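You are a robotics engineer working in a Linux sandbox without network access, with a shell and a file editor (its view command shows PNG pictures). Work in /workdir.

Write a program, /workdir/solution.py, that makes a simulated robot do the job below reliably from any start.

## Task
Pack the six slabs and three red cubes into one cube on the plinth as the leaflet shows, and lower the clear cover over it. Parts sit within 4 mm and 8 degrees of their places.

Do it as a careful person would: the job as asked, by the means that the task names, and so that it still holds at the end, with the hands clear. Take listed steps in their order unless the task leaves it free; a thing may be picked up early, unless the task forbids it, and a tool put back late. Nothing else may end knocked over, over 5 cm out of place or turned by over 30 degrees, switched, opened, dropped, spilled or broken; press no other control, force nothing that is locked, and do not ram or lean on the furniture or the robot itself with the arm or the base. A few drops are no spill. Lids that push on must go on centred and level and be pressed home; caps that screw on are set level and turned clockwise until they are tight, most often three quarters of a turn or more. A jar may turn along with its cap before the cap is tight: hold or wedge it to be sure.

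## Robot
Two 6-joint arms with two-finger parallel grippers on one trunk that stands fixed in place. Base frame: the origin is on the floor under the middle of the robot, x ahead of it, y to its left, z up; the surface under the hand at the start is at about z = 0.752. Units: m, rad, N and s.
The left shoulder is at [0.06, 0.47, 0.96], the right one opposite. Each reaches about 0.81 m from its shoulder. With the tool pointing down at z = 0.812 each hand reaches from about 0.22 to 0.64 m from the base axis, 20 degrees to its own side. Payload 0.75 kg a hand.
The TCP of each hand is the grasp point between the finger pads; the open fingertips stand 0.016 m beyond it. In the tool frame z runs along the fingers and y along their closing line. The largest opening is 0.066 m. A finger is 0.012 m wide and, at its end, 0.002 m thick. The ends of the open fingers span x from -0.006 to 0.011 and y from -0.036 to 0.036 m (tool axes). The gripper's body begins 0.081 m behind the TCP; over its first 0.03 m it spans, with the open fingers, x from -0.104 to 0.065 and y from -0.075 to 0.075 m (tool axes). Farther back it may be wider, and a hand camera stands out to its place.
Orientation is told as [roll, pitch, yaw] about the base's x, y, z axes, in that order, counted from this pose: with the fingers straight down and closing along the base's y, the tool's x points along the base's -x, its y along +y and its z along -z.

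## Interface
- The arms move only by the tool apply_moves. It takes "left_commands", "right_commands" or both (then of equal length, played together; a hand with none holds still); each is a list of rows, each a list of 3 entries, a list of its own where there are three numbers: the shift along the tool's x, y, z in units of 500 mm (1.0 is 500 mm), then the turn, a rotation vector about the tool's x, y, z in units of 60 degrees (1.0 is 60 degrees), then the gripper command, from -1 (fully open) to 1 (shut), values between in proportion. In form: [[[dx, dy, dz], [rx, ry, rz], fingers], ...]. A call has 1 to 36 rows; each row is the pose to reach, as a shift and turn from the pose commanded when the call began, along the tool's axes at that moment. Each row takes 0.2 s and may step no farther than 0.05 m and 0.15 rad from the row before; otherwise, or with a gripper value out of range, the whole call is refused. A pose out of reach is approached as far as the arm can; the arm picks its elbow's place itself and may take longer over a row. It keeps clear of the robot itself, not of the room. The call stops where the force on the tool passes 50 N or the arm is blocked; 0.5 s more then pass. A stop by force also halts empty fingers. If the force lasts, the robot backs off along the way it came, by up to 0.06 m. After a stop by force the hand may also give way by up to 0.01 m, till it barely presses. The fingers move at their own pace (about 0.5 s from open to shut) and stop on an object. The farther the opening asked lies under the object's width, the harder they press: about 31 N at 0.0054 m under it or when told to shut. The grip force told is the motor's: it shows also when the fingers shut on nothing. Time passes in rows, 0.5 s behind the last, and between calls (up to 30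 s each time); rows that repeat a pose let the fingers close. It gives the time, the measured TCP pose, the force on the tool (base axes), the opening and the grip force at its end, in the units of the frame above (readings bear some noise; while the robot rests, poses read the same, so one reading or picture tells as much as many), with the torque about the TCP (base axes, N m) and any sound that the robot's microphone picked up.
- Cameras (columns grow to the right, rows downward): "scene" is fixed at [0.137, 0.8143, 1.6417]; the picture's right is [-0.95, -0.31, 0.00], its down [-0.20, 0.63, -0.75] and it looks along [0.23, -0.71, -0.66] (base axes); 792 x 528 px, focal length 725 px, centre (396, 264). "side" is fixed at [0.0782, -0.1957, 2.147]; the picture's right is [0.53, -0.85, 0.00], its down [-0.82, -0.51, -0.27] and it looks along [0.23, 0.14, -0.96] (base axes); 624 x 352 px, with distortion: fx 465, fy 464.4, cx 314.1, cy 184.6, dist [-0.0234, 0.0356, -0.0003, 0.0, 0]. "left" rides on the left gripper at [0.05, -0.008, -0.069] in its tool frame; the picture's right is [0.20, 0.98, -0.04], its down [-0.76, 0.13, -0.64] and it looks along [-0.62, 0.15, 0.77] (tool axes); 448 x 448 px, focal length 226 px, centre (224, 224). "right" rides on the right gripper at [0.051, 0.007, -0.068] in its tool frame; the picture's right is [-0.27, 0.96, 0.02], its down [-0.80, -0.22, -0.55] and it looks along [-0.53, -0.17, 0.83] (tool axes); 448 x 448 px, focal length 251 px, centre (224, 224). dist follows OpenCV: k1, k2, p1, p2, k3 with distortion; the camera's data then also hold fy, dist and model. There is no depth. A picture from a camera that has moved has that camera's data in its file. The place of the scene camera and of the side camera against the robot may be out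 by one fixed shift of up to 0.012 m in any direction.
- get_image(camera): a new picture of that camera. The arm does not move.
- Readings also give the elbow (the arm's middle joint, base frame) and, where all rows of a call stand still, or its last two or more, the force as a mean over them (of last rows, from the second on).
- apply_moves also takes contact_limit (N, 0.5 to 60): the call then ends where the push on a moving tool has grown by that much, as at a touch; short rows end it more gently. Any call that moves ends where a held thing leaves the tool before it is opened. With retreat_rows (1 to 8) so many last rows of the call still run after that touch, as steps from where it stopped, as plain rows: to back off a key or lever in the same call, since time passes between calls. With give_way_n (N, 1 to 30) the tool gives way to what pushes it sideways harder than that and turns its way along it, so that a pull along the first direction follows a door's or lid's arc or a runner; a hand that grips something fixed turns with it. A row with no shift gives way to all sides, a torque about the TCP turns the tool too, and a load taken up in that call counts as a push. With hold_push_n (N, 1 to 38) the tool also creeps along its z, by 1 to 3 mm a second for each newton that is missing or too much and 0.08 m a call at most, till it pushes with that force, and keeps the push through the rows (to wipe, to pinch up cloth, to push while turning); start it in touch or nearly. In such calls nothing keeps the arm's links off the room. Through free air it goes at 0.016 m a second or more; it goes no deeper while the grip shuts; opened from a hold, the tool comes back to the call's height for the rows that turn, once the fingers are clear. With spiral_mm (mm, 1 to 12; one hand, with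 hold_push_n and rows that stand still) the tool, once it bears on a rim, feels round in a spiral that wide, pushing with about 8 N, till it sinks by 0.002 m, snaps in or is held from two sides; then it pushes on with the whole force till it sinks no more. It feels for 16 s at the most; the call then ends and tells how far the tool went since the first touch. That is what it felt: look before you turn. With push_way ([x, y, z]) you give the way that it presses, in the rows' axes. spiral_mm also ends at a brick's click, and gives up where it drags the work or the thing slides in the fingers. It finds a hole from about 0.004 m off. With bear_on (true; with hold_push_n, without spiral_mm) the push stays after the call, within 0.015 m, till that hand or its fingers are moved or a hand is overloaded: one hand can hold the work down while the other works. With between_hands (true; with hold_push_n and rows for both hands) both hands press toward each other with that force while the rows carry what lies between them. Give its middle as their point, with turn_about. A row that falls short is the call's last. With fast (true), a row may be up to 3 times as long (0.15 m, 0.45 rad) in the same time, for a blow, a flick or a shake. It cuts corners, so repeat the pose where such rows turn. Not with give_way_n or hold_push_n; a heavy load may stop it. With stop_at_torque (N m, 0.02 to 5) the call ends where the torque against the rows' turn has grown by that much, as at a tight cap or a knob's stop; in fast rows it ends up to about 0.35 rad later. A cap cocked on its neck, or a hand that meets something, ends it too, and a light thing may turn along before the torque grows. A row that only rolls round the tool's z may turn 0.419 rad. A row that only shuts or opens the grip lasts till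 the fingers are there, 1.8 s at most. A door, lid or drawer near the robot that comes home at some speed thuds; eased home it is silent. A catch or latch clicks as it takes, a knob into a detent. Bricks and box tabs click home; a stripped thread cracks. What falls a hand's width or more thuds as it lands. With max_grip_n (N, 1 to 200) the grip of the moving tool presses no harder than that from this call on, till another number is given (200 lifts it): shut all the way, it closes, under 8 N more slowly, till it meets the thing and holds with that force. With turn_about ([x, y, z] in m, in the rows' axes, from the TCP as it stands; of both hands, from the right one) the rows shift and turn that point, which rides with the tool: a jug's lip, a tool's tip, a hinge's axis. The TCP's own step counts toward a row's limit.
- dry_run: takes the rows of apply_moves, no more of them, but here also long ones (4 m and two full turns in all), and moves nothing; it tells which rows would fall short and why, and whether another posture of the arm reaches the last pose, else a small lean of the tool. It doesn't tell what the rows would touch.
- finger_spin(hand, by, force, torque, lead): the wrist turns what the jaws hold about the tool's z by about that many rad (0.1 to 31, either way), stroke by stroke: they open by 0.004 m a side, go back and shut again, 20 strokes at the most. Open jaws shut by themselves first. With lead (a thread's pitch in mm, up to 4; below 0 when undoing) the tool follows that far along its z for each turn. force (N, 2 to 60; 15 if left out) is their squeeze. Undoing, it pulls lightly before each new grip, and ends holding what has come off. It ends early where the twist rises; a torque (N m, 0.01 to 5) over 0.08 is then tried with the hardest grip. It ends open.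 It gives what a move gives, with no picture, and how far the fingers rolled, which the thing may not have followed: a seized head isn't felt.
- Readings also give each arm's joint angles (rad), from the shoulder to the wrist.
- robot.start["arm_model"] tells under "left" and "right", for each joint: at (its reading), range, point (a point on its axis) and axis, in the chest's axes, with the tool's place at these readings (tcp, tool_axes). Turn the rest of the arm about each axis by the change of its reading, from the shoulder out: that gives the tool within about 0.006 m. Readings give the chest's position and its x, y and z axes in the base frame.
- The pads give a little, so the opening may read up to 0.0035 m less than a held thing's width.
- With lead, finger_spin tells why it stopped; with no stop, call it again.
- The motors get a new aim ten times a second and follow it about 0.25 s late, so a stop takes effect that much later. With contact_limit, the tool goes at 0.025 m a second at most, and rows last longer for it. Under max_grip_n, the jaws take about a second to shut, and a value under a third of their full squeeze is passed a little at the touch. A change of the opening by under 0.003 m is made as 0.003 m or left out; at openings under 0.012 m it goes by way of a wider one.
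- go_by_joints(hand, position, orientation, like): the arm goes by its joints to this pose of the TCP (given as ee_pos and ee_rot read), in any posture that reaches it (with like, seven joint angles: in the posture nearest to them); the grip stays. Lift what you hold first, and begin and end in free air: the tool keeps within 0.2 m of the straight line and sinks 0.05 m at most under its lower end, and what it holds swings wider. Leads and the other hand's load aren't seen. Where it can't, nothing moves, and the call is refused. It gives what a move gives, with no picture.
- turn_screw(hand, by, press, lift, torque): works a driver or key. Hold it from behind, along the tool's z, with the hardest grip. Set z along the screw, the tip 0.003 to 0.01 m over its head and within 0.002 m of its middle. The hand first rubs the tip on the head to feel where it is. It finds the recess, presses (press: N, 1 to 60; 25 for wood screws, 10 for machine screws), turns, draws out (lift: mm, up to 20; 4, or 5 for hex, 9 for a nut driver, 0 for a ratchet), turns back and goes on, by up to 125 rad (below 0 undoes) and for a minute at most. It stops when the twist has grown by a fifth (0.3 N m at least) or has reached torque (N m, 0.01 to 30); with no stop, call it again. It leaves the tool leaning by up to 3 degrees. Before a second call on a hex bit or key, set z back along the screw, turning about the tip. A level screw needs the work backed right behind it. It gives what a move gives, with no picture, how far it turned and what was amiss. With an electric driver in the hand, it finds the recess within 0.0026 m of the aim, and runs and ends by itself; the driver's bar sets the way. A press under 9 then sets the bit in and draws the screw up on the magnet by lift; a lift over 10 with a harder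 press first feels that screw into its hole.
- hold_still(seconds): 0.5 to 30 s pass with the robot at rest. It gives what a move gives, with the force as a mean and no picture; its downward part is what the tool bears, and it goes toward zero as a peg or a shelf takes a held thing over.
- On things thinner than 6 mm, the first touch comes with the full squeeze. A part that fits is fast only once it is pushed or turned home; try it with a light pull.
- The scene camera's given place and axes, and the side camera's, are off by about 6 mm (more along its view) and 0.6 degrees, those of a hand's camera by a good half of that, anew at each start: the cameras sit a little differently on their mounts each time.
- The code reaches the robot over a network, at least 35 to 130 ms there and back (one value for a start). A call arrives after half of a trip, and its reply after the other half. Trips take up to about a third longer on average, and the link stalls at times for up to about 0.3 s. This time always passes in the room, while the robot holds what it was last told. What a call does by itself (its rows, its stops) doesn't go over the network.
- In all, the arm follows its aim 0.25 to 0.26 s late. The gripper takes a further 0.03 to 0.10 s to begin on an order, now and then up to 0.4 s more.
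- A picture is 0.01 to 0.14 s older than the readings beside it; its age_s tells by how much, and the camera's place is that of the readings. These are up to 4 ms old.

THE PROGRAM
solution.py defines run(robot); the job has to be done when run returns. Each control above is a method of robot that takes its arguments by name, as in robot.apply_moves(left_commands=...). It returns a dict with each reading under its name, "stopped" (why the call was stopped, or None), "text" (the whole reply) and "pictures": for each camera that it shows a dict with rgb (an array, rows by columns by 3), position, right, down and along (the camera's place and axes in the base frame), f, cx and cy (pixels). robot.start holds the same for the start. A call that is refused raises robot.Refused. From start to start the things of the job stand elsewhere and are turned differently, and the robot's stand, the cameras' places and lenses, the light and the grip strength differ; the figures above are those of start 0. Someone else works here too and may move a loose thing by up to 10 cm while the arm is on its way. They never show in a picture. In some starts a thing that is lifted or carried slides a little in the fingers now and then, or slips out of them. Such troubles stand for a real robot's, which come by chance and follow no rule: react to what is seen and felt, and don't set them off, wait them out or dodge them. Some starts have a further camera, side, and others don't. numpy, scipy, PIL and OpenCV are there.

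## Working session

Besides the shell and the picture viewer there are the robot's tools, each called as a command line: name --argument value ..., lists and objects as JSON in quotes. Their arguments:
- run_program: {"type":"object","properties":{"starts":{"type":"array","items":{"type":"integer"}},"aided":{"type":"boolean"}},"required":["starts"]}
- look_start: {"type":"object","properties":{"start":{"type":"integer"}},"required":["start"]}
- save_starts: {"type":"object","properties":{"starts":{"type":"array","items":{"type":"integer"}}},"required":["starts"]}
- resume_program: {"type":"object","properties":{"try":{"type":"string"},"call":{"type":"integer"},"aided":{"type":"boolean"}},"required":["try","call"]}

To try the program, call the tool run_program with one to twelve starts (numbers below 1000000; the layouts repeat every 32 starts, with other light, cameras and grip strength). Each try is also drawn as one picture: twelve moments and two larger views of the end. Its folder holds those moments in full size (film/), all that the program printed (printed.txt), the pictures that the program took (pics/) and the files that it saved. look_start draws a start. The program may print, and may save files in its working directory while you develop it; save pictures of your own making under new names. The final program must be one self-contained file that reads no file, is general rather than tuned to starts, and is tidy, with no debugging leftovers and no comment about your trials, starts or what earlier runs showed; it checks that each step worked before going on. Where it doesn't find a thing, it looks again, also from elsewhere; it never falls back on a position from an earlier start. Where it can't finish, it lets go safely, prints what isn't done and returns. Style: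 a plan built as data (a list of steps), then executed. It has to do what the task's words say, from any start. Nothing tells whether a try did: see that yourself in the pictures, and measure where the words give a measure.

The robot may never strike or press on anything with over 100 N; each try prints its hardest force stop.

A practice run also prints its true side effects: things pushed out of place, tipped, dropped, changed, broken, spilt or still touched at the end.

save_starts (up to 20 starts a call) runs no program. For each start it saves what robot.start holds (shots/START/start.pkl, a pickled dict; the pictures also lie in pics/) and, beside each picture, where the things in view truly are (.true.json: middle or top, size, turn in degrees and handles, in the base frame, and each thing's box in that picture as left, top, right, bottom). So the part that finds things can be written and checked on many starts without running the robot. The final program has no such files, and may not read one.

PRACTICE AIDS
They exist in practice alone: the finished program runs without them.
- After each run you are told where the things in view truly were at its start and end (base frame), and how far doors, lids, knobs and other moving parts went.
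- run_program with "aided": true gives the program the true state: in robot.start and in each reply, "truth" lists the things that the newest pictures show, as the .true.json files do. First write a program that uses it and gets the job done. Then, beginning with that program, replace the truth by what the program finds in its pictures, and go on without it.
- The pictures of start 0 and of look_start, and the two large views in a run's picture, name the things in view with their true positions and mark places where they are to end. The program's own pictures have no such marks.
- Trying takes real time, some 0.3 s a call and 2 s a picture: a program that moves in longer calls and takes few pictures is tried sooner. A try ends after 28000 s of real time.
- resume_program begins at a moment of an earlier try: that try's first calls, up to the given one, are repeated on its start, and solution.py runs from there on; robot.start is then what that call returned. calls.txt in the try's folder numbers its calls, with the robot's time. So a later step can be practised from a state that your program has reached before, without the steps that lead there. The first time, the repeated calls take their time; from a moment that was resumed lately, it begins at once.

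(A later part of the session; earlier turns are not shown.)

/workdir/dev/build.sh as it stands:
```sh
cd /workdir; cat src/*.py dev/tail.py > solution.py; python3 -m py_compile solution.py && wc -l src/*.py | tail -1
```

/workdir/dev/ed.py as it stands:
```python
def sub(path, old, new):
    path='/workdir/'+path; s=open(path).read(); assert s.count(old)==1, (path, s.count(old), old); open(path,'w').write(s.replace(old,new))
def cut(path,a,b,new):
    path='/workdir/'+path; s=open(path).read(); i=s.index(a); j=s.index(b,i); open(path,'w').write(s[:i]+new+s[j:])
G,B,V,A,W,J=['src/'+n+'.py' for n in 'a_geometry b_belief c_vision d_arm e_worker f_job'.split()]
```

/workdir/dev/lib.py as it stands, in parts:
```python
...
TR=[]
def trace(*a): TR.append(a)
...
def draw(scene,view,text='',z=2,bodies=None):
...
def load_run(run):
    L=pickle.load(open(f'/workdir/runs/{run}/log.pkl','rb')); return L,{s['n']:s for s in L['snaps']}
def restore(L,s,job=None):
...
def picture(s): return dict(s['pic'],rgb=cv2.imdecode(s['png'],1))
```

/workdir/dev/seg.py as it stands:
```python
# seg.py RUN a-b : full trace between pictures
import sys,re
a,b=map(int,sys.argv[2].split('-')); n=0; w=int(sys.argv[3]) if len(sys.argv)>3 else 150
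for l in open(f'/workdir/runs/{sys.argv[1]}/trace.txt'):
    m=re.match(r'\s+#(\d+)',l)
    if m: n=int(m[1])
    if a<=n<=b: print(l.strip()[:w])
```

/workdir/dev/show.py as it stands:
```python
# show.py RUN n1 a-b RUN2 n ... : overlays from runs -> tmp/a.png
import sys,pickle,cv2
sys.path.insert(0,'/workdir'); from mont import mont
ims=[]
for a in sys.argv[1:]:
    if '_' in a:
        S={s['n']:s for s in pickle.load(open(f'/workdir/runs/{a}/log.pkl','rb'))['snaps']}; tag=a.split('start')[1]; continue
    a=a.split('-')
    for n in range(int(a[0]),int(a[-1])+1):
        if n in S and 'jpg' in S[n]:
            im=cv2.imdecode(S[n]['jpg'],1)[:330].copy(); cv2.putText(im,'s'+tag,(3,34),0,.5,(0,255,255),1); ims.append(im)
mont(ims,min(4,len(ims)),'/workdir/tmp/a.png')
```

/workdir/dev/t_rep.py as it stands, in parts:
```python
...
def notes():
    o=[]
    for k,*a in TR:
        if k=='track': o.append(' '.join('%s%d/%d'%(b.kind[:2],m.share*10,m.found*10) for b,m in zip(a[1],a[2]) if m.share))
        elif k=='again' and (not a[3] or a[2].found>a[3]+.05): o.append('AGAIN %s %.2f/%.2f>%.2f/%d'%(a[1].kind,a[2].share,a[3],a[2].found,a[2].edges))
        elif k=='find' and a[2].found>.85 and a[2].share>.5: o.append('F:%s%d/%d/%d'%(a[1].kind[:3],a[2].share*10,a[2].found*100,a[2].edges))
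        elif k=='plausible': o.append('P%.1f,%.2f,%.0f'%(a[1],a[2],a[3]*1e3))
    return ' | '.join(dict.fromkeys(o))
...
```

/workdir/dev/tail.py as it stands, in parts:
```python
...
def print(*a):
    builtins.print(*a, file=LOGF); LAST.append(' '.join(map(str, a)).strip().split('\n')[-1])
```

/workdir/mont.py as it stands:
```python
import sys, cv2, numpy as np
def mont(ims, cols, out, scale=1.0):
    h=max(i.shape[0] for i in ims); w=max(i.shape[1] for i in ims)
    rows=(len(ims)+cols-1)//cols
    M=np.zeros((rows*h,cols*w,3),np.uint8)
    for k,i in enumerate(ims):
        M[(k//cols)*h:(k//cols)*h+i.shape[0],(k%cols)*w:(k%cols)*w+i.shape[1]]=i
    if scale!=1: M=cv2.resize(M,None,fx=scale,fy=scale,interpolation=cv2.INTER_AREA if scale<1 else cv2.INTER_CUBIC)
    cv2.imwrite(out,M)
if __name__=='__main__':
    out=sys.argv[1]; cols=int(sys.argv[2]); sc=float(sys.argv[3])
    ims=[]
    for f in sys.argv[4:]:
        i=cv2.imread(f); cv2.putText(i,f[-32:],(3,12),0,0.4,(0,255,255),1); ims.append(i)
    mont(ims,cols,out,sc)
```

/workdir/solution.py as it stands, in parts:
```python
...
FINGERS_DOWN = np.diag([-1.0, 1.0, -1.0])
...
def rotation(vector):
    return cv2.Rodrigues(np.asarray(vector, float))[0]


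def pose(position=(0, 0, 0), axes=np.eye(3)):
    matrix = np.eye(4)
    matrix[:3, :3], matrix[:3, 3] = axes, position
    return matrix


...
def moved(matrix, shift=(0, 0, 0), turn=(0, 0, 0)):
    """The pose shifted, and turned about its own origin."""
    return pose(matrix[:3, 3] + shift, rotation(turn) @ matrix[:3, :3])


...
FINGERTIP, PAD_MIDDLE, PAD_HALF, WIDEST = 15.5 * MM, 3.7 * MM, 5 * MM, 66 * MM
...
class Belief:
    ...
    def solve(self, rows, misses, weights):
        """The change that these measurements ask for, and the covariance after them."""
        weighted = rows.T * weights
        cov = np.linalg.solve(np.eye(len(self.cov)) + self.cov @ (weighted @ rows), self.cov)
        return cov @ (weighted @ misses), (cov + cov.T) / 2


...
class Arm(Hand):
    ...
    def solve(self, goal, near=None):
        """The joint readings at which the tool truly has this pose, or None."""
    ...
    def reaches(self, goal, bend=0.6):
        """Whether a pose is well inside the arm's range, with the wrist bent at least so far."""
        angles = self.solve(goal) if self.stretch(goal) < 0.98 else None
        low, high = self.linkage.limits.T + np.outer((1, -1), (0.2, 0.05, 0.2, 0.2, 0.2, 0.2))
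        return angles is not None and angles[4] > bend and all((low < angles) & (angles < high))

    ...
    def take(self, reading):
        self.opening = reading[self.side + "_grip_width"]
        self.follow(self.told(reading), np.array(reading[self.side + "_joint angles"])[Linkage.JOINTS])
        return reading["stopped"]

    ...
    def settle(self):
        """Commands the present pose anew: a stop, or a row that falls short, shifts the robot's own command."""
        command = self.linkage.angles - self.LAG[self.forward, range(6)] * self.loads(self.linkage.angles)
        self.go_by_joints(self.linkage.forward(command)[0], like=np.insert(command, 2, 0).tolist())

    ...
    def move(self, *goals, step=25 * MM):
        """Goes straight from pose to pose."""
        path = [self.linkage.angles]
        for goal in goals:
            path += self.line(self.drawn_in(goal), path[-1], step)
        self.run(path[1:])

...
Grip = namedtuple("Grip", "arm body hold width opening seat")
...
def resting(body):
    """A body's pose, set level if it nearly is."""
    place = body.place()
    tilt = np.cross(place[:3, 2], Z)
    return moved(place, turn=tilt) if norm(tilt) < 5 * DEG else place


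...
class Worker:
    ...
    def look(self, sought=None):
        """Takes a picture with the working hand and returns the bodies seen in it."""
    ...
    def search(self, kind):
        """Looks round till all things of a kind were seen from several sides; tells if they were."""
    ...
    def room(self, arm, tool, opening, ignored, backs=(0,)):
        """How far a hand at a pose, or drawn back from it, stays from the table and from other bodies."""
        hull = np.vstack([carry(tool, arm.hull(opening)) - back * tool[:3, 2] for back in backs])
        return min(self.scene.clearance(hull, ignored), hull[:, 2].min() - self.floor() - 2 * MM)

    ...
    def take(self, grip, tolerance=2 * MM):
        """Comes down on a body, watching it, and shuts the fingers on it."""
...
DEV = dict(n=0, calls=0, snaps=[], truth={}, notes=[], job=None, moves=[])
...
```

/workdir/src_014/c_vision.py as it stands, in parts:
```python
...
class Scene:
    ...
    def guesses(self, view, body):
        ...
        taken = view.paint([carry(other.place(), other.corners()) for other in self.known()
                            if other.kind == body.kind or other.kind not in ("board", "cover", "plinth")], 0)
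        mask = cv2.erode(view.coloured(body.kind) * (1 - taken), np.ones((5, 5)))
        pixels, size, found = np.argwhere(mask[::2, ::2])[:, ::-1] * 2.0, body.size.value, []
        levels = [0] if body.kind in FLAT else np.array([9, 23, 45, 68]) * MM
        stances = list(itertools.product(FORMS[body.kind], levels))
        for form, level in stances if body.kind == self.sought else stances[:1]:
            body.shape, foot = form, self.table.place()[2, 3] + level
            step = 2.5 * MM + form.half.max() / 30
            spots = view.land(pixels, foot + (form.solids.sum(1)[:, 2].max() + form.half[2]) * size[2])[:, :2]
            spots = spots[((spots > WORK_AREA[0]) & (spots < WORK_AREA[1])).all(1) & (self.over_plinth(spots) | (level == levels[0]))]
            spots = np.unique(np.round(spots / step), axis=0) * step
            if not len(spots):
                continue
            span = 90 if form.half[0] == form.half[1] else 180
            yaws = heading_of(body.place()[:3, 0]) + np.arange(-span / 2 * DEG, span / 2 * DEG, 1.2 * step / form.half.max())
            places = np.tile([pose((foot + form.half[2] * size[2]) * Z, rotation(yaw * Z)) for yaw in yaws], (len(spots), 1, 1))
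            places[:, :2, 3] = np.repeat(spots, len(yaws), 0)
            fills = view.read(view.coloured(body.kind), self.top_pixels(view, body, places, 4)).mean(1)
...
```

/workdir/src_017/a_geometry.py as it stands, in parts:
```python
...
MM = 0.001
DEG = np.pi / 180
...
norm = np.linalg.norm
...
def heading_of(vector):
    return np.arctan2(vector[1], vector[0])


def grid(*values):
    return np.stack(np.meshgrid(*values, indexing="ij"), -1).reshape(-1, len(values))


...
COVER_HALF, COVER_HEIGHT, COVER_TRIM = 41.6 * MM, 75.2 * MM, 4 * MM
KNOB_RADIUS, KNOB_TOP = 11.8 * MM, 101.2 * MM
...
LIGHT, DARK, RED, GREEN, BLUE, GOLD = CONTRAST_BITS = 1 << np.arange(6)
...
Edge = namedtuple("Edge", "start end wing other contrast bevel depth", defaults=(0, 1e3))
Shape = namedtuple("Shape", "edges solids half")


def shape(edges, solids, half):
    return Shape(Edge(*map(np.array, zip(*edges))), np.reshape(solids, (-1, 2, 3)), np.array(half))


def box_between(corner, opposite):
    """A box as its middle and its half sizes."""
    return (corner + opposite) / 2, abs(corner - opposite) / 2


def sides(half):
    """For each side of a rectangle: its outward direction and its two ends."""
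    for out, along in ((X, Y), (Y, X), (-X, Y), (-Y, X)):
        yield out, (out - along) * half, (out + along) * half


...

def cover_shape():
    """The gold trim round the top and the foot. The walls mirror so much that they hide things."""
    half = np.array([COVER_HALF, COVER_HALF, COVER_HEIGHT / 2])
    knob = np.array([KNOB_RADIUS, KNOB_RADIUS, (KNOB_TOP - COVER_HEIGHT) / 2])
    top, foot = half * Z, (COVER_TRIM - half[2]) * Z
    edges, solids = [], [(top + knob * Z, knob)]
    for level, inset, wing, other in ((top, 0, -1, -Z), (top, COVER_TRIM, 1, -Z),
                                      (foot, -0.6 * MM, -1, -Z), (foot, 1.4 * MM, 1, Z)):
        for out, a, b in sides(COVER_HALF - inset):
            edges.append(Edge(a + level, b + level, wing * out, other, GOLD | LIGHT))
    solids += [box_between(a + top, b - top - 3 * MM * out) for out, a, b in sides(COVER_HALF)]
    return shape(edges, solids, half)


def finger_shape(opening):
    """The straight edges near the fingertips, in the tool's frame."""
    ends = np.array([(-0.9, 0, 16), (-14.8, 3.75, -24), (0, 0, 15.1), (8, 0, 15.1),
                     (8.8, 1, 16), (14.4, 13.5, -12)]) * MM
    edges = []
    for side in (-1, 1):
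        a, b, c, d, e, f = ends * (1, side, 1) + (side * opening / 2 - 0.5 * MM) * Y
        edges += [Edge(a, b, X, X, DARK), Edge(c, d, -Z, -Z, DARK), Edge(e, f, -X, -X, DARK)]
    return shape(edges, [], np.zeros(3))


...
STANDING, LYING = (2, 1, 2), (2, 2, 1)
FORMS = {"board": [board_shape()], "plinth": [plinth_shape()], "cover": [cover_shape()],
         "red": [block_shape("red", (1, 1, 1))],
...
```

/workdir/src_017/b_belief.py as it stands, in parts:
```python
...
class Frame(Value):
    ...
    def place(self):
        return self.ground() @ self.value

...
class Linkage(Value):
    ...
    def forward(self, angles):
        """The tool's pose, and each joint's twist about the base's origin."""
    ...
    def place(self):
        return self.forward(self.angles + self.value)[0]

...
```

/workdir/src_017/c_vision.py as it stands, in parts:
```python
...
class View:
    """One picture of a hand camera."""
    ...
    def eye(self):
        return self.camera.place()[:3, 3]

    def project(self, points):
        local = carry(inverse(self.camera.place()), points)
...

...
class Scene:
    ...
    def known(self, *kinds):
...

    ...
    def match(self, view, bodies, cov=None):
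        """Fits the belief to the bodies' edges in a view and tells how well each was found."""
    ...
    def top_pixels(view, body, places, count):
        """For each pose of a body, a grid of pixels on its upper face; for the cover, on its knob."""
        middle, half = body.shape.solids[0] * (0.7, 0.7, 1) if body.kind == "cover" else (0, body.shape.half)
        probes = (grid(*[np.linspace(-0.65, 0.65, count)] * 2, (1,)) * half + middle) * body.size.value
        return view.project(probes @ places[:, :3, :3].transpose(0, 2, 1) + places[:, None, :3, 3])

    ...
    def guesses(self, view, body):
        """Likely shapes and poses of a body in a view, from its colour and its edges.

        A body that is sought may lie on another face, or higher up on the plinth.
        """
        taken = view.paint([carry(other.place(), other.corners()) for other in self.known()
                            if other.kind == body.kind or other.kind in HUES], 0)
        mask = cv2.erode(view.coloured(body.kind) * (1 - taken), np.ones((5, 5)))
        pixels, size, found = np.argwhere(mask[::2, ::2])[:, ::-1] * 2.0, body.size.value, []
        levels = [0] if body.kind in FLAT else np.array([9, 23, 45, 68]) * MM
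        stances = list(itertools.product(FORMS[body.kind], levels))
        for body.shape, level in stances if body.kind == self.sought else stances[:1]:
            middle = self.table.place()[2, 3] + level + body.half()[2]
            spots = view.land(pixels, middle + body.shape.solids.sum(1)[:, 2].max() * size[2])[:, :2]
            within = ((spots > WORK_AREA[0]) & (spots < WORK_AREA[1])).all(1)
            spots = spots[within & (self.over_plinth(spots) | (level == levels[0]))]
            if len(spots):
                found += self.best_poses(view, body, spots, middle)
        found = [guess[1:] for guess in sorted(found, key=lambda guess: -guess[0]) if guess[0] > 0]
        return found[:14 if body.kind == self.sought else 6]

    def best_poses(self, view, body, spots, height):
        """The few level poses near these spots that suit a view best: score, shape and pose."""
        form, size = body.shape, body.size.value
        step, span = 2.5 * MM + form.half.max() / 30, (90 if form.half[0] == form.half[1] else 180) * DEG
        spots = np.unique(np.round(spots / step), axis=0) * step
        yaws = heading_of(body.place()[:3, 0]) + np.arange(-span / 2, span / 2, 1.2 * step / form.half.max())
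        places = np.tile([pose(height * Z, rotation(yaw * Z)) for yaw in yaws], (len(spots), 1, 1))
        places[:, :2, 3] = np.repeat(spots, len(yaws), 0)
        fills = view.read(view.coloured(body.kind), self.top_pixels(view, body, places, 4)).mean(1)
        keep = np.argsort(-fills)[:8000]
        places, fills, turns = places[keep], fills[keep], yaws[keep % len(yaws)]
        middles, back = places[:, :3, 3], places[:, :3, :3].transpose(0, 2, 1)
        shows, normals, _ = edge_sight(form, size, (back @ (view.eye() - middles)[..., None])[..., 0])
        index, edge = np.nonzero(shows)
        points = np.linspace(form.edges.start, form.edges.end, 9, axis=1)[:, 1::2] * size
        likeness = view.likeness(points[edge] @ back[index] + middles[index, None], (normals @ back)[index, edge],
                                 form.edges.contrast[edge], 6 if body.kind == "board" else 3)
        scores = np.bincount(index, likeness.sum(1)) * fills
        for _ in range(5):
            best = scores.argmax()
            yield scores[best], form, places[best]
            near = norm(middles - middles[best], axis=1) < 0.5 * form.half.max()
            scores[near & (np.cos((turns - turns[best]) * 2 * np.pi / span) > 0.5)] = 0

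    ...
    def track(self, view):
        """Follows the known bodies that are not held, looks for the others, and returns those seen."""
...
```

```bash
cd /workdir && python3 dev/seg.py 017_start131 207-220 170; cd dev; OPENBLAS_NUM_THREADS=1 python3 - <<'EOF'
from lib import *
L,S=load_run('017_start131')
for n in range(208,222):
    for t in S[n]['truth'] or []:
        if 'cover' in t['name']: print(n,t['centre'],t['tilt'],t['yaw'])
EOF
cd ..; grep -n -A3 -B6 'left the tool' runs/017_start131/calls.txt | cut -c1-200 | head -20; python3 dev/show.py 017_start131 210 214 215 216
```

```text
#207 c609 l k13 bl7/9 gr7/9 pl2/9 cr10/9 re7/9 bo4/9 bo3/9
SEEN [354.0 13.3] cr[0.1 0.0 0.8] y-0 t0 re[0.7 -0.1 0.4] y-0 t0 re[0.0 0.0 -0.0] y0 t0 gr[-0.1 0.3 0.5] y0 t0 bl[0.0 -0.2 0.2] y0 t0 cr[-0.6 1.5 0.9] y-1 t0 gr[-0.4 0.5 
TRUE [355.0 15.0] cr[-0.2 0.2 0.0] y0 t0 re[0.2 -0.6 0.0] y0 t0 re[1.2 0.7 -0.1] y0 t0 gr[0.0 0.6 -0.5] y0 t0 bl[0.4 -0.2 -0.5] y0 t0 cr[0.4 0.8 -0.3] y0 t0 gr[0.2 0.4 -0
STEP lower the cover over the cube call 609 k 1.048
grip right cover [539.2 -261.4 791.5] lean 10 10 w [24.7 38.7] cost 0.4
#208 c613 r k13 co10/9 bo3/9
#209 c616 r k13 co8/9 bo2/9
miss [-0.1 0.8 0.8] [0.2 -0.0 -0.3]
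#210 c618 r k13 co7/9 bo2/9
miss [-0.9 0.3 0.1] [-0.1 -0.1 -0.2]
gripped [24.7 24.4]
stopped stopped in row 7 (right hand): the held thing left the tool; the commanded pose is now the measured one
Setback in 'lower the cover over the cube': stopped in row 7 (right hand): the held thing left the tool; the commanded pose is now the measured one
STEP lower the cover over the cube call 621 k 1.048
#211 c627 r k13 bl6/9 gr7/9 pl2/9 cr10/9 re7/9 bo3/9 bo4/9
#212 c629 r k13 bl6/9 gr10/9 pl3/9 cr9/9 re6/6 bo6/9 bo1/9
#213 c631 r k13 bl9/9 gr10/9 pl3/9 cr7/9 re7/9 bo5/9
SEEN [354.3 13.2] cr[0.1 0.0 0.8] y-0 t0 re[0.7 -0.1 0.4] y-0 t0 re[0.0 0.0 0.0] y0 t0 gr[-0.1 0.3 0.6] y0 t0 bl[0.0 -0.2 0.2] y0 t0 cr[-0.8 1.6 0.9] y-0 t0 gr[-0.4 0.8 -
TRUE [355.0 15.0] cr[-0.2 0.2 0.0] y0 t0 re[0.2 -0.6 0.0] y0 t0 re[1.2 0.7 -0.1] y0 t0 gr[0.0 0.6 -0.5] y0 t0 bl[0.4 -0.2 -0.5] y0 t0 cr[0.4 0.8 -0.3] y0 t0 gr[0.2 0.4 -0
#214 c634 r k13 bl10/9 gr7/9 pl6/9 co9/1 cr6/5 cr5/9 re6/9 bo3/9 bo7/9 | bl10/9 gr7/9 pl6/9 cr5/9 re6/9 bo3/9 bo7/9 | AGAIN cover 0.95/0.00>0.00/0
#215 c636 r k13 co9/1 bo1/9 bo3/9 | bo1/9 bo3/8 | AGAIN cover 0.95/0.00>0.00/0
#216 c638 r k13 co9/1 bo2/9 | bo2/9 | AGAIN cover 0.95/0.00>0.00/0
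#217 c641 r k12 bo5/9
#218 c644 r k12 bo6/9
#219 c647 r k12 bo5/8
#220 c650 r k12 bo7/8 bo4/8
208 [0.539, -0.259, 0.805] 0 39.0
209 [0.539, -0.259, 0.805] 0 39.0
210 [0.539, -0.259, 0.805] 0 39.0
211 [0.479, -0.186, 0.796] 90 39.0
212 [0.479, -0.186, 0.796] 90 39.0
213 [0.479, -0.186, 0.796] 90 39.0
214 [0.479, -0.186, 0.796] 90 39.0
215 [0.479, -0.186, 0.796] 90 39.0
216 [0.479, -0.186, 0.796] 90 39.0
217 [0.479, -0.186, 0.796] 90 39.0
218 [0.479, -0.186, 0.796] 90 39.0
219 [0.479, -0.186, 0.796] 90 39.0
220 [0.479, -0.186, 0.796] 90 39.0
221 [0.479, -0.186, 0.796] 90 39.0
```

View /workdir/tmp/a.png

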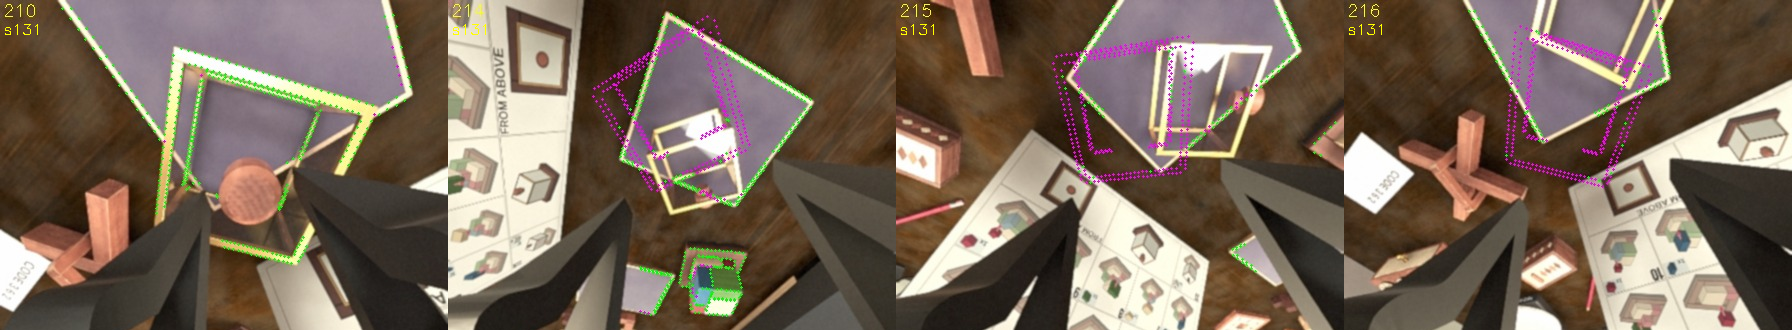

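```bash
cd /workdir/dev; OPENBLAS_NUM_THREADS=1 python3 - <<'EOF'
from lib import *
L,S=load_run('017_start131'); ims=[]
for n in (215,217,219):
    j=restore(L,S[n]); v=View(picture(S[n]),j.arm); j.cover.known=False; j.scene.match(v,j.scene.known())
    im=draw(j.scene,v,'',4,bodies=[]); c=np.int32(v.project(np.array([.479,-.188,.796]))*4); lo=np.maximum(c-330,0)
    ims.append(im[lo[1]:lo[1]+660,lo[0]:lo[0]+660])
mont(ims,3,'/workdir/tmp/a.png')
EOF
cd ..; grep -h -B3 'stopped stopped.*left the tool' runs/01[0-7]_*/trace.txt | grep -c stopped; for f in runs/01[0-7]_*/trace.txt; do awk -v f=$f '/^  grip /{g=$3} /shove/{g="shove"} /stopped stopped.*left the tool/{print g}' $f; done | sort | uniq -c
```

```text
28
      1 blue
      8 cover
      1 cream
     18 shove
```

View /workdir/tmp/a.png

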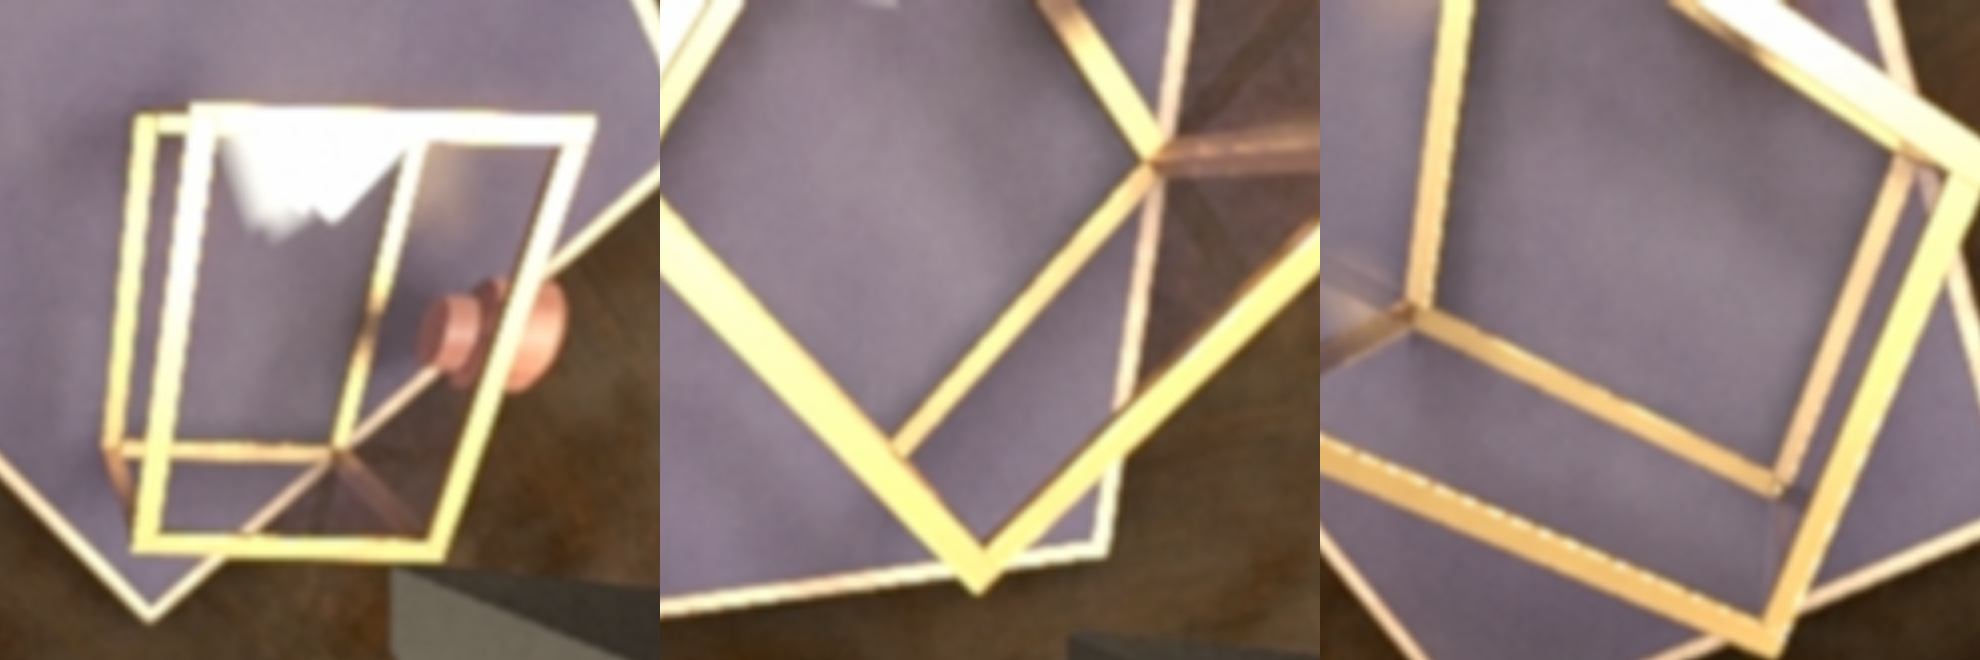

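```bash
cd /workdir; for f in runs/01[0-7]_*/trace.txt; do awk -v f=$f '/^  grip /{g=$3; l=$8} /shove/{g="shove"} /miss/{m=$2" "$3" "$4} /gripped/{w=$2" "$3; mm=m; n=0} /^   #/{n++} /stopped stopped.*left the tool/{if(g!="shove")print substr(f,6,12),g,"lean",l,"miss",mm,"w",w,"pics",n,"row",$5}' $f; done; echo; for f in runs/017_*/trace.txt; do awk '/^  grip /{g=$3; l=$8} /miss/{m=$2" "$3" "$4} /gripped/{if(g=="cover")printf "%s %s %s %s; ", l,m,$2,$3}' $f; echo; done
```

```text
010_start12/ blue lean 0 miss [0.9 0.0 0.6] w [45.1 44.1] pics 0 row 6
014_start32/ cover lean 0 miss [0.6 0.3 -0.9] w [24.1 23.6] pics 0 row 7
014_start32/ cover lean 0 miss [0.5 -0.1 -0.1] w [24.1 23.6] pics 0 row 5
014_start32/ cover lean 0 miss [0.1 -0.0 0.5] w [24.1 23.6] pics 0 row 6
014_start44/ cover lean 10 miss [0.3 0.9 0.2] w [22.3 21.0] pics 0 row 6
017_start106 cream lean 10 miss [-1.2 0.2 -1.6] w [45.3 44.3] pics 0 row 6
017_start129 cover lean 10 miss [0.6 0.9 -0.8] w [22.8 21.8] pics 0 row 11
017_start129 cover lean 10 miss [1.8 -0.2 2.5] w [22.8 21.8] pics 0 row 6
017_start130 cover lean 10 miss [0.9 0.9 2.1] w [23.2 22.8] pics 0 row 6
017_start131 cover lean 10 miss [-0.9 0.3 0.1] w [24.7 24.4] pics 0 row 7

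10 [-0.4 1.7 -1.2] [22.4 21.3]; 10 [0.5 -0.4 0.4] [22.4 21.3]; 
10 [-0.4 0.4 -1.1] [24.1 23.2]; 25 [-0.4 0.9 0.1] [24.1 23.2]; 25 [-0.2 0.9 0.8] [24.1 23.2]; 
10 [0.6 0.9 -0.8] [22.8 21.8]; 10 [1.8 -0.2 2.5] [22.8 21.8]; 10 [0.6 0.6 -0.2] [22.8 21.8]; 18 [-0.4 -0.4 -0.8] [22.8 21.8]; 
10 [0.9 0.9 2.1] [23.2 22.8]; 10 [0.5 0.2 -0.2] [23.2 22.8]; 0 [-0.6 -0.2 -0.3] [23.2 22.8]; 
10 [-0.9 0.3 0.1] [24.7 24.4]; 
10 [0.3 1.0 -0.6] [22.8 21.6]; 10 [0.9 -0.0 -0.5] [22.8 22.3]; 
0 [1.0 0.8 -0.6] [22.4 21.5]; 10 [-0.2 0.6 0.7] [22.3 21.1]; 
10 [-0.7 -0.8 -1.2] [25.4 25.0]; 10 [-0.1 -0.1 -1.1] [25.4 25.0]; 
10 [0.1 0.7 0.4] [22.7 22.3]; 18 [-0.1 -0.7 0.3] [22.7 22.3]; 
10 [1.1 -0.6 -0.6] [25.2 24.0]; 25 [-0.7 0.5 -1.0] [25.2 24.5]; 
```

```bash
cd /workdir; sed -n '617,629p' runs/017_start131/calls.txt | cut -c1-200; ls runs/017_start131/film; cd dev; OPENBLAS_NUM_THREADS=1 python3 - <<'EOF'
from lib import *
import re
for run in ('014_start32','014_start44','017_start129','017_start130','017_start131','017_start106'):
    L,S=load_run(run); n=0
    for l in open(f'../runs/{run}/trace.txt'):
        m=re.match(r'\s+#(\d+)',l)
        if m: n=int(m[1])
        if l.startswith('  grip '): g=l.split()[2]
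        if 'shove' in l: g=None
        if 'stopped stopped' in l and g:
            f=lambda ns:next(([(t['centre'],t['yaw'],t['tilt']) for t in S[i]['truth'] if g in t['name']] for i in ns if any(g in t['name'] for t in S[i]['truth'] or [])),None)
            j=restore(L,S[n]); mv=[m for m in L['moves'] if m['n']==n][:2]
            print(run,n,f([n]),f(range(n+1,n+9)),'tool went',(j.arm.linkage.forward(mv[1]['q0'])[0]-j.arm.linkage.forward(mv[0]['q0'])[0])[:3,3]*1e3 if len(mv)>1 else '')
EOF
```

```text
617 875.8 s apply_moves
618 875.9 s get_image
619 877.2 s apply_moves
620 879.8 s apply_moves
621 880.6 s go_by_joints
622 881.6 s apply_moves
623 882.4 s go_by_joints
624 887.6 s apply_moves
625 888.4 s apply_moves
626 889.8 s apply_moves
627 889.9 s get_image
628 893.5 s apply_moves
629 893.6 s get_image
00_0s.png
01_58s.png
02_96s.png
03_158s.png
04_261s.png
05_408s.png
06_563s.png
07_771s.png
08_955s.png
09_1180s.png
10_1384s.png
11_1630s.png
014_start32 174 [([0.519, -0.256, 0.815], 85.0, 0)] [([0.531, -0.245, 0.815], 86.0, 0)] tool went [-19.9  26.1  71.1]
014_start32 186 [([0.531, -0.245, 0.815], 86.0, 0)] [([0.532, -0.24, 0.815], 87.0, 0)] tool went [-1.9 -0.2 62.5]
014_start32 202 [([0.532, -0.24, 0.815], 87.0, 0)] [([0.529, -0.266, 0.815], 86.0, 0)] tool went [-2.2  3.7 64. ]
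014_start44 200 [([0.517, -0.188, 0.801], 152.0, 0)] [([0.509, -0.2, 0.801], 161.0, 0)] tool went [-1.099  0.    53.8  ]
017_start129 169 [([0.505, -0.207, 0.809], -109.0, 0)] [([0.473, -0.166, 0.809], -107.0, 0)] tool went [-50.7  76.6  78. ]
017_start129 182 [([0.473, -0.166, 0.809], -107.0, 0)] [([0.47, -0.163, 0.809], -105.0, 0)] tool went [-0.3    0.501 51.6  ]
017_start130 176 [([0.509, -0.189, 0.817], -141.0, 0)] [([0.512, -0.192, 0.818], -145.0, 0)] tool went [-0.7 -0.5 53.7]
017_start131 210 [([0.539, -0.259, 0.805], 39.0, 0)] [([0.479, -0.186, 0.796], 39.0, 90)] tool went [-5.8  8.7 55.7]
017_start106 98 [([0.428, -0.148, 0.774], -179.0, 0), ([0.372, 0.015, 0.782], 42.0, 0)] [([0.426, -0.156, 0.774], -147.0, 0), ([0.372, 0.015, 0.782], 42.0, 0)] tool went [-7.9 11.7 50.9]
```

```bash
cd /workdir/dev; export OPENBLAS_NUM_THREADS=1; python3 - <<'EOF'
from ed import *
sub(G,'''Shape = namedtuple("Shape", "edges solids half")


def shape(edges, solids, half):
    return Shape(Edge(*map(np.array, zip(*edges))), np.reshape(solids, (-1, 2, 3)), np.array(half))
''','''# "patch" is the level rectangle, as middle and half sizes, that shows a thing's colour from above.
Shape = namedtuple("Shape", "edges solids half patch")


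def shape(edges, solids, half, patch=None):
    return Shape(Edge(*map(np.array, zip(*edges))), np.reshape(solids, (-1, 2, 3)), half, patch or (half * Z, half))
''')
cut(G,'def cover_shape():','def finger_shape','''def cover_shape(axis):
    """The gold trim above and below, with the knob toward an axis. The walls mirror so much that they hide things."""
    half = np.where(axis, COVER_HEIGHT / 2, COVER_HALF)
    knob = np.where(axis, (KNOB_TOP - COVER_HEIGHT) / 2, KNOB_RADIUS)
    top, foot = half * Z, (COVER_TRIM - half[2]) * Z
    inner = (foot, 1.4 * MM) if axis is Z else (-top, COVER_TRIM)
    edges, solids = [], [((half + knob) * axis, knob)]
    for level, inset, wing, other in ((top, 0, -1, -Z), (top, COVER_TRIM, 1, -Z),
                                      (foot, -0.6 * MM, -1, -Z), (*inner, 1, Z)):
        for out, a, b in sides(half - inset):
            edges.append(Edge(a + level, b + level, wing * out, other, GOLD | LIGHT))
    solids += [box_between(a + top, b - top - 3 * MM * out) for out, a, b in sides(half)]
    return shape(edges, solids, half, (solids[0][0] + knob * axis * Z, 0.7 * knob))


''')
sub(G,'"cover": [cover_shape()],','"cover": [cover_shape(Z), cover_shape(X)],')
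cut(V,'''        """For each pose of a body, a grid of pixels''','        return view.project(probes','''        """For each pose of a body, a grid of pixels on the patch that shows its colour."""
        middle, half = body.shape.patch
        probes = (grid(*[np.linspace(-0.65, 0.65, count)] * 2, (0,)) * half + middle) * body.size.value
''')
sub(V,"middle + body.shape.solids.sum(1)[:, 2].max() * size[2])","middle + body.shape.patch[0][2] * size[2])")
sub(V,'''        step, span = 2.5 * MM + form.half.max() / 30, (90 if form.half[0] == form.half[1] else 180) * DEG
''','''        step = 2.5 * MM + form.half.max() / 30
        span = (360 if form.patch[0][0] else 90 if form.half[0] == form.half[1] else 180) * DEG
''')
sub(V,"places[:, :2, 3] = np.repeat(spots, len(yaws), 0)","places[:, :2, 3] = np.repeat(spots, len(yaws), 0) - places[:, :2, :3] @ (form.patch[0] * size)")
EOF
cat > t_lying.py <<'EOF'
from t_rep import *
L,S=load_run('017_start131'); ims=[]; j=None; o=[]
for n in list(range(212,277)):
    j=restore(L,S[n],j); j.cover.known=False; j.scene.sought='cover'; TR.clear(); t=time.time()
    v=View(picture(S[n]),j.arm); u=v.project(np.array([.452,-.155,.796]))
    if not ((u>0)&(u<(448,330))).all(): continue
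    j.scene.track(v); P=j.cover.place()
    print(n,'%.1fs'%(time.time()-t),'d%.0f'%(norm(v.eye()-(.452,-.155,.796))*1e3),(P[:3,3]*1e3).round() if j.cover.known else '-',j.cover.known and round(heading_of(P[:3,0])/DEG),' '.join(x for x in notes().split(' | ') if x[0] in 'FP')[:80])
    ims.append(draw(j.scene,v,str(n),1)[:330])
mont(ims[:12],4,'/workdir/tmp/a.png')
EOF
python3 t_lying.py
```

```text
214 1.2s d313 [ 486. -198.  796.] 129 P1.0,0.82,11
215 1.1s d297 - False 
220 1.2s d222 - False 
224 1.2s d304 - False 
226 1.0s d264 [ 487. -198.  797.] 129 F:cov8/89/14 P1.0,0.64,12
227 1.6s d208 [ 487. -198.  796.] 128 F:cov8/91/13 P1.0,0.47,11
228 1.6s d210 - False 
230 1.1s d265 [ 487. -198.  797.] 128 F:cov9/94/15 P1.0,0.72,12
232 1.2s d304 [ 486. -198.  796.] 129 P1.0,1.03,11
234 1.2s d261 [ 487. -198.  797.] 129 F:cov9/90/14 P1.0,0.70,11
235 1.4s d283 - False 
236 1.5s d260 - False 
237 1.2s d227 - False 
238 1.1s d256 [ 487. -198.  796.] 128 P1.0,0.65,11
240 1.0s d349 - False 
241 1.1s d267 [ 487. -198.  796.] 129 F:cov8/93/13 P1.0,0.72,11
242 1.3s d250 - False 
245 1.2s d263 [ 487. -198.  797.] 129 F:cov10/88/14 P1.0,1.00,12
246 1.3s d239 [ 486. -197.  795.] 129 P1.0,1.12,11
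247 1.6s d254 - False F:cov6/92/13
249 1.1s d260 [ 487. -198.  797.] 128 F:cov8/86/14 P1.0,0.69,11
250 1.2s d230 - False 
251 1.0s d221 - False 
253 1.2s d254 - False 
255 1.2s d199 [ 486. -197.  796.] 129 F:cov8/85/13 P1.0,0.20,11
257 1.3s d245 [ 486. -197.  796.] 129 P0.9,1.12,11 P0.1,0.65,11
259 1.6s d320 - False 
261 1.1s d235 - False 
264 1.4s d430 - False 
265 1.1s d225 - False 
268 1.5s d418 - False 
271 0.9s d253 - False 
275 2.0s d252 - False 
276 1.7s d276 [ 487. -199.  795.] 128 F:cov9/95/14 P1.0,0.66,10
```

View /workdir/tmp/a.png

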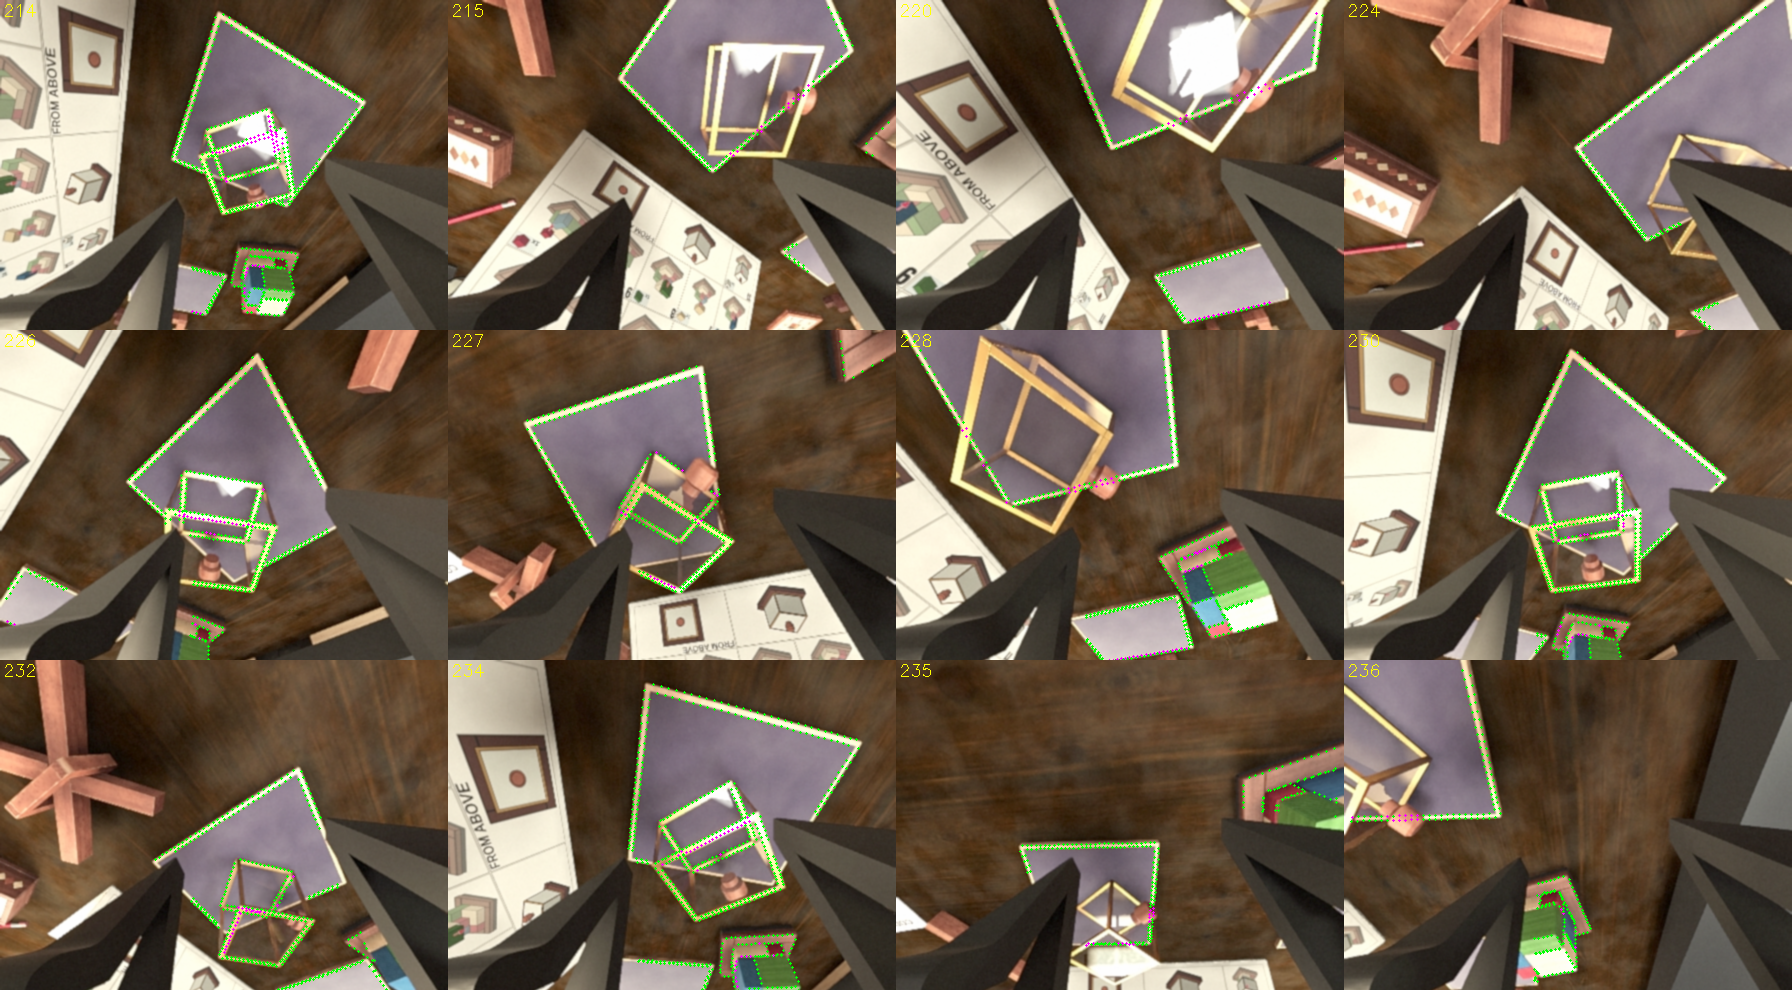

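```bash
cd /workdir; cat > dev/resume.sh <<'EOF'
# resume.sh RUN N [experiment.py] : dev solution that starts from the belief at picture N of RUN
cd /workdir; bash dev/build.sh; sed -n '/^class Dummy/,/^def picture/p' dev/lib.py >> solution.py
cat >> solution.py <<EOT
RealJob = Job
def resumed(robot):
    global Job
    Job = RealJob
    L, S = load_run('$1'); j = restore(L, S[$2]); j.robot = robot; r = robot.hold_still(seconds=0.5)
    for a in j.arms: a.robot = robot; a.take(r); a.grip = float(np.clip(1 - 2 * a.opening / WIDEST, -1, 1)); a.settle()
    for b in j.scene.bodies: b.seen_from = [X, Y, Z]
    j.origin = restore(L, S[14]).plinth.place(); j.calibrated = j.drawn = True; DEV['job'] = j
    experiment(j, robot)
    return j
Job = resumed
def experiment(j, robot): pass
EOT
[ -n "$3" ] && cat $3 >> solution.py; python3 -m py_compile solution.py
EOF
cat > tmp/x1.py <<'EOF'
def tr(tag):
    builtins.print(tag, [(t['centre'], t['tilt'], t['yaw']) for t in DEV.get('last') or [] if 'cover' in t['name']])
def experiment(j, robot):
    c = j.cover; c.known = False; j.search('cover'); tr('found'); builtins.print(c.place()[:3, 3] * 1e3)
    k = c.size.value[0]; arm = j.arms[1]
    for yaw, lean in itertools.product((0, 180), (25, -25)):
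        axes = rotation(yaw * DEG * Z) @ rotation(lean * DEG * Y) @ FINGERS_DOWN
        hold = pose((COVER_HEIGHT / 2 + 17 * MM) * k * X - axes @ (PAD_MIDDLE, 0, FINGERTIP - PAD_HALF), axes)
        tool = resting(c) @ hold; room = j.room(arm, tool, .04, [])
        builtins.print(yaw, lean, arm.reaches(tool), room, arm.solve(tool))
        if room > 0: g = Grip(arm, c, hold, 2 * KNOB_RADIUS * k, .039, None)
    j.take(g); j.look(); tr('gripped %.1f' % (arm.opening * 1e3))
    arm.move(moved(arm.tool.place(), 65 * MM * Z), step=8 * MM); j.look(); tr('lifted')
    for f in (12, 8, 5, 3, 2, 1):
        r = robot.apply_moves(right_commands=[[[0, 0, 0], [0, 0, 0], 1]] * 8, max_grip_n=f); j.look(); tr('%d N %s %s %s' % (f, r['right_finger_force'], r['right_grip_width'], r['stopped']))
    raise RuntimeError('end')
EOF
bash dev/resume.sh 017_start131 214 tmp/x1.py
```

```text
 1829 total
```

resume_program --try "017_start131" --call 634 --aided true

```text
start 131: the program ran to its end; ended at 1006 s after 65 calls; force stops 0; side effects: cube cover is still touched; picture: runs/018_start131/film.png
truly, at the start (base frame, m): cube puzzle plinth middle [0.408, -0.04, 0.754], turned -165.0 degrees; cream slab middle [0.432, -0.18, 0.765], turned 8.0 degrees; red cube middle [0.477, 0.056, 0.758], turned 150.0 degrees; red cube middle [0.427, 0.2, 0.765], turned 101.0 degrees; green slab middle [0.486, 0.16, 0.777], turned -165.0 degrees; blue slab middle [0.478, 0.215, 0.777], turned 15.0 degrees; cream slab middle [0.406, -0.259, 0.765], turned -58.0 degrees; green slab middle [0.582, 0.136, 0.777], turned 151.0 degrees; blue slab middle [0.561, 0.212, 0.777], turned -119.0 degrees; red cube middle [0.526, 0.119, 0.765], turned -152.0 degrees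; clear cover middle [0.539, -0.259, 0.805], turned 39.0 degrees; purple parts board middle [0.475, -0.223, 0.747], turned -94.0 degrees; purple parts board middle [0.506, 0.161, 0.747], turned -88.0 degrees; ell-shaped cube piece middle [0.464, 0.307, 0.751], turned -85.0 degrees; small corner cube piece middle [0.442, 0.385, 0.751], turned -83.0 degrees; left-screw cube piece middle [0.56, 0.298, 0.76], turned 95.0 degrees
truly, at the end (base frame, m): cube puzzle plinth middle [0.355, 0.015, 0.754], turned -166.0 degrees; cream slab middle [0.37, 0.006, 0.775], turned -166.0 degrees; red cube middle [0.356, 0.016, 0.8], turned -76.0 degrees; red cube middle [0.337, -0.016, 0.775], turned 104.0 degrees; green slab middle [0.361, 0.043, 0.787], turned -166.0 degrees; blue slab middle [0.328, 0.021, 0.787], turned -166.0 degrees; cream slab middle [0.34, 0.025, 0.825], turned 14.0 degrees; green slab middle [0.349, -0.012, 0.812], turned -166.0 degrees; blue slab middle [0.383, 0.008, 0.812], turned 14.0 degrees; red cube middle [0.374, 0.046, 0.825], turned -76.0 degrees; clear cover middle [0.469, -0.174, 0.826], turned 27.0 degrees; purple parts board middle [0.475, -0.223, 0.747], turned -94.0 degrees; small corner cube piece middle [0.442, 0.385, 0.751], turned -83.0 degrees; block cube leaflet middle [0.741, -0.122, 0.866], turned -91.0 degrees; zigzag cube piece middle [0.458, 0.481, 0.751], turned -99.0 degrees; cherry puzzle frame middle [0.547, -0.424, 0.778], turned -7.0 degrees
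truly, parts that move: sliding lid of the secret box slides from 0 (shut) to 67 (open) mm: 0 at the start, 0 to 0 on the way, 0 at the end
found [([0.479, -0.186, 0.796], 90, 39.0)]
[ 486.8 -198.4  797. ]
0 25 True 0.004998448319921637 [ 0.8  0.8  1.3 -0.4  1.2 -1.2]
0 -25 True -0.011037908744447676 [ 0.5  0.8  1.3  0.5  1.1 -1.9]
180 25 True -0.014391920211544472 [0.5 0.8 1.3 0.5 1.2 1.2]
180 -25 True 0.0076088914370007026 [ 0.8  0.8  1.3 -0.4  1.2  2. ]
gripped 24.4 [([0.479, -0.186, 0.796], 90, 39.0)]
lifted [([0.478, -0.186, 0.856], 90, 38.0)]
12 N 14.3 0.0244 None [([0.478, -0.186, 0.858], 90, 38.0)]
8 N 6.1 0.0241 None [([0.468, -0.174, 0.826], 39, 27.0)]
5 N 6.0 0.0241 None [([0.468, -0.174, 0.826], 39, 27.0)]
3 N 3.2 0.0244 None [([0.469, -0.174, 0.826], 39, 27.0)]
2 N 3.5 0.0244 None [([0.469, -0.174, 0.826], 39, 27.0)]
1 N 3.2 0.0244 None [([0.469, -0.174, 0.826], 39, 27.0)]
done 23 383MB RuntimeError: end
```

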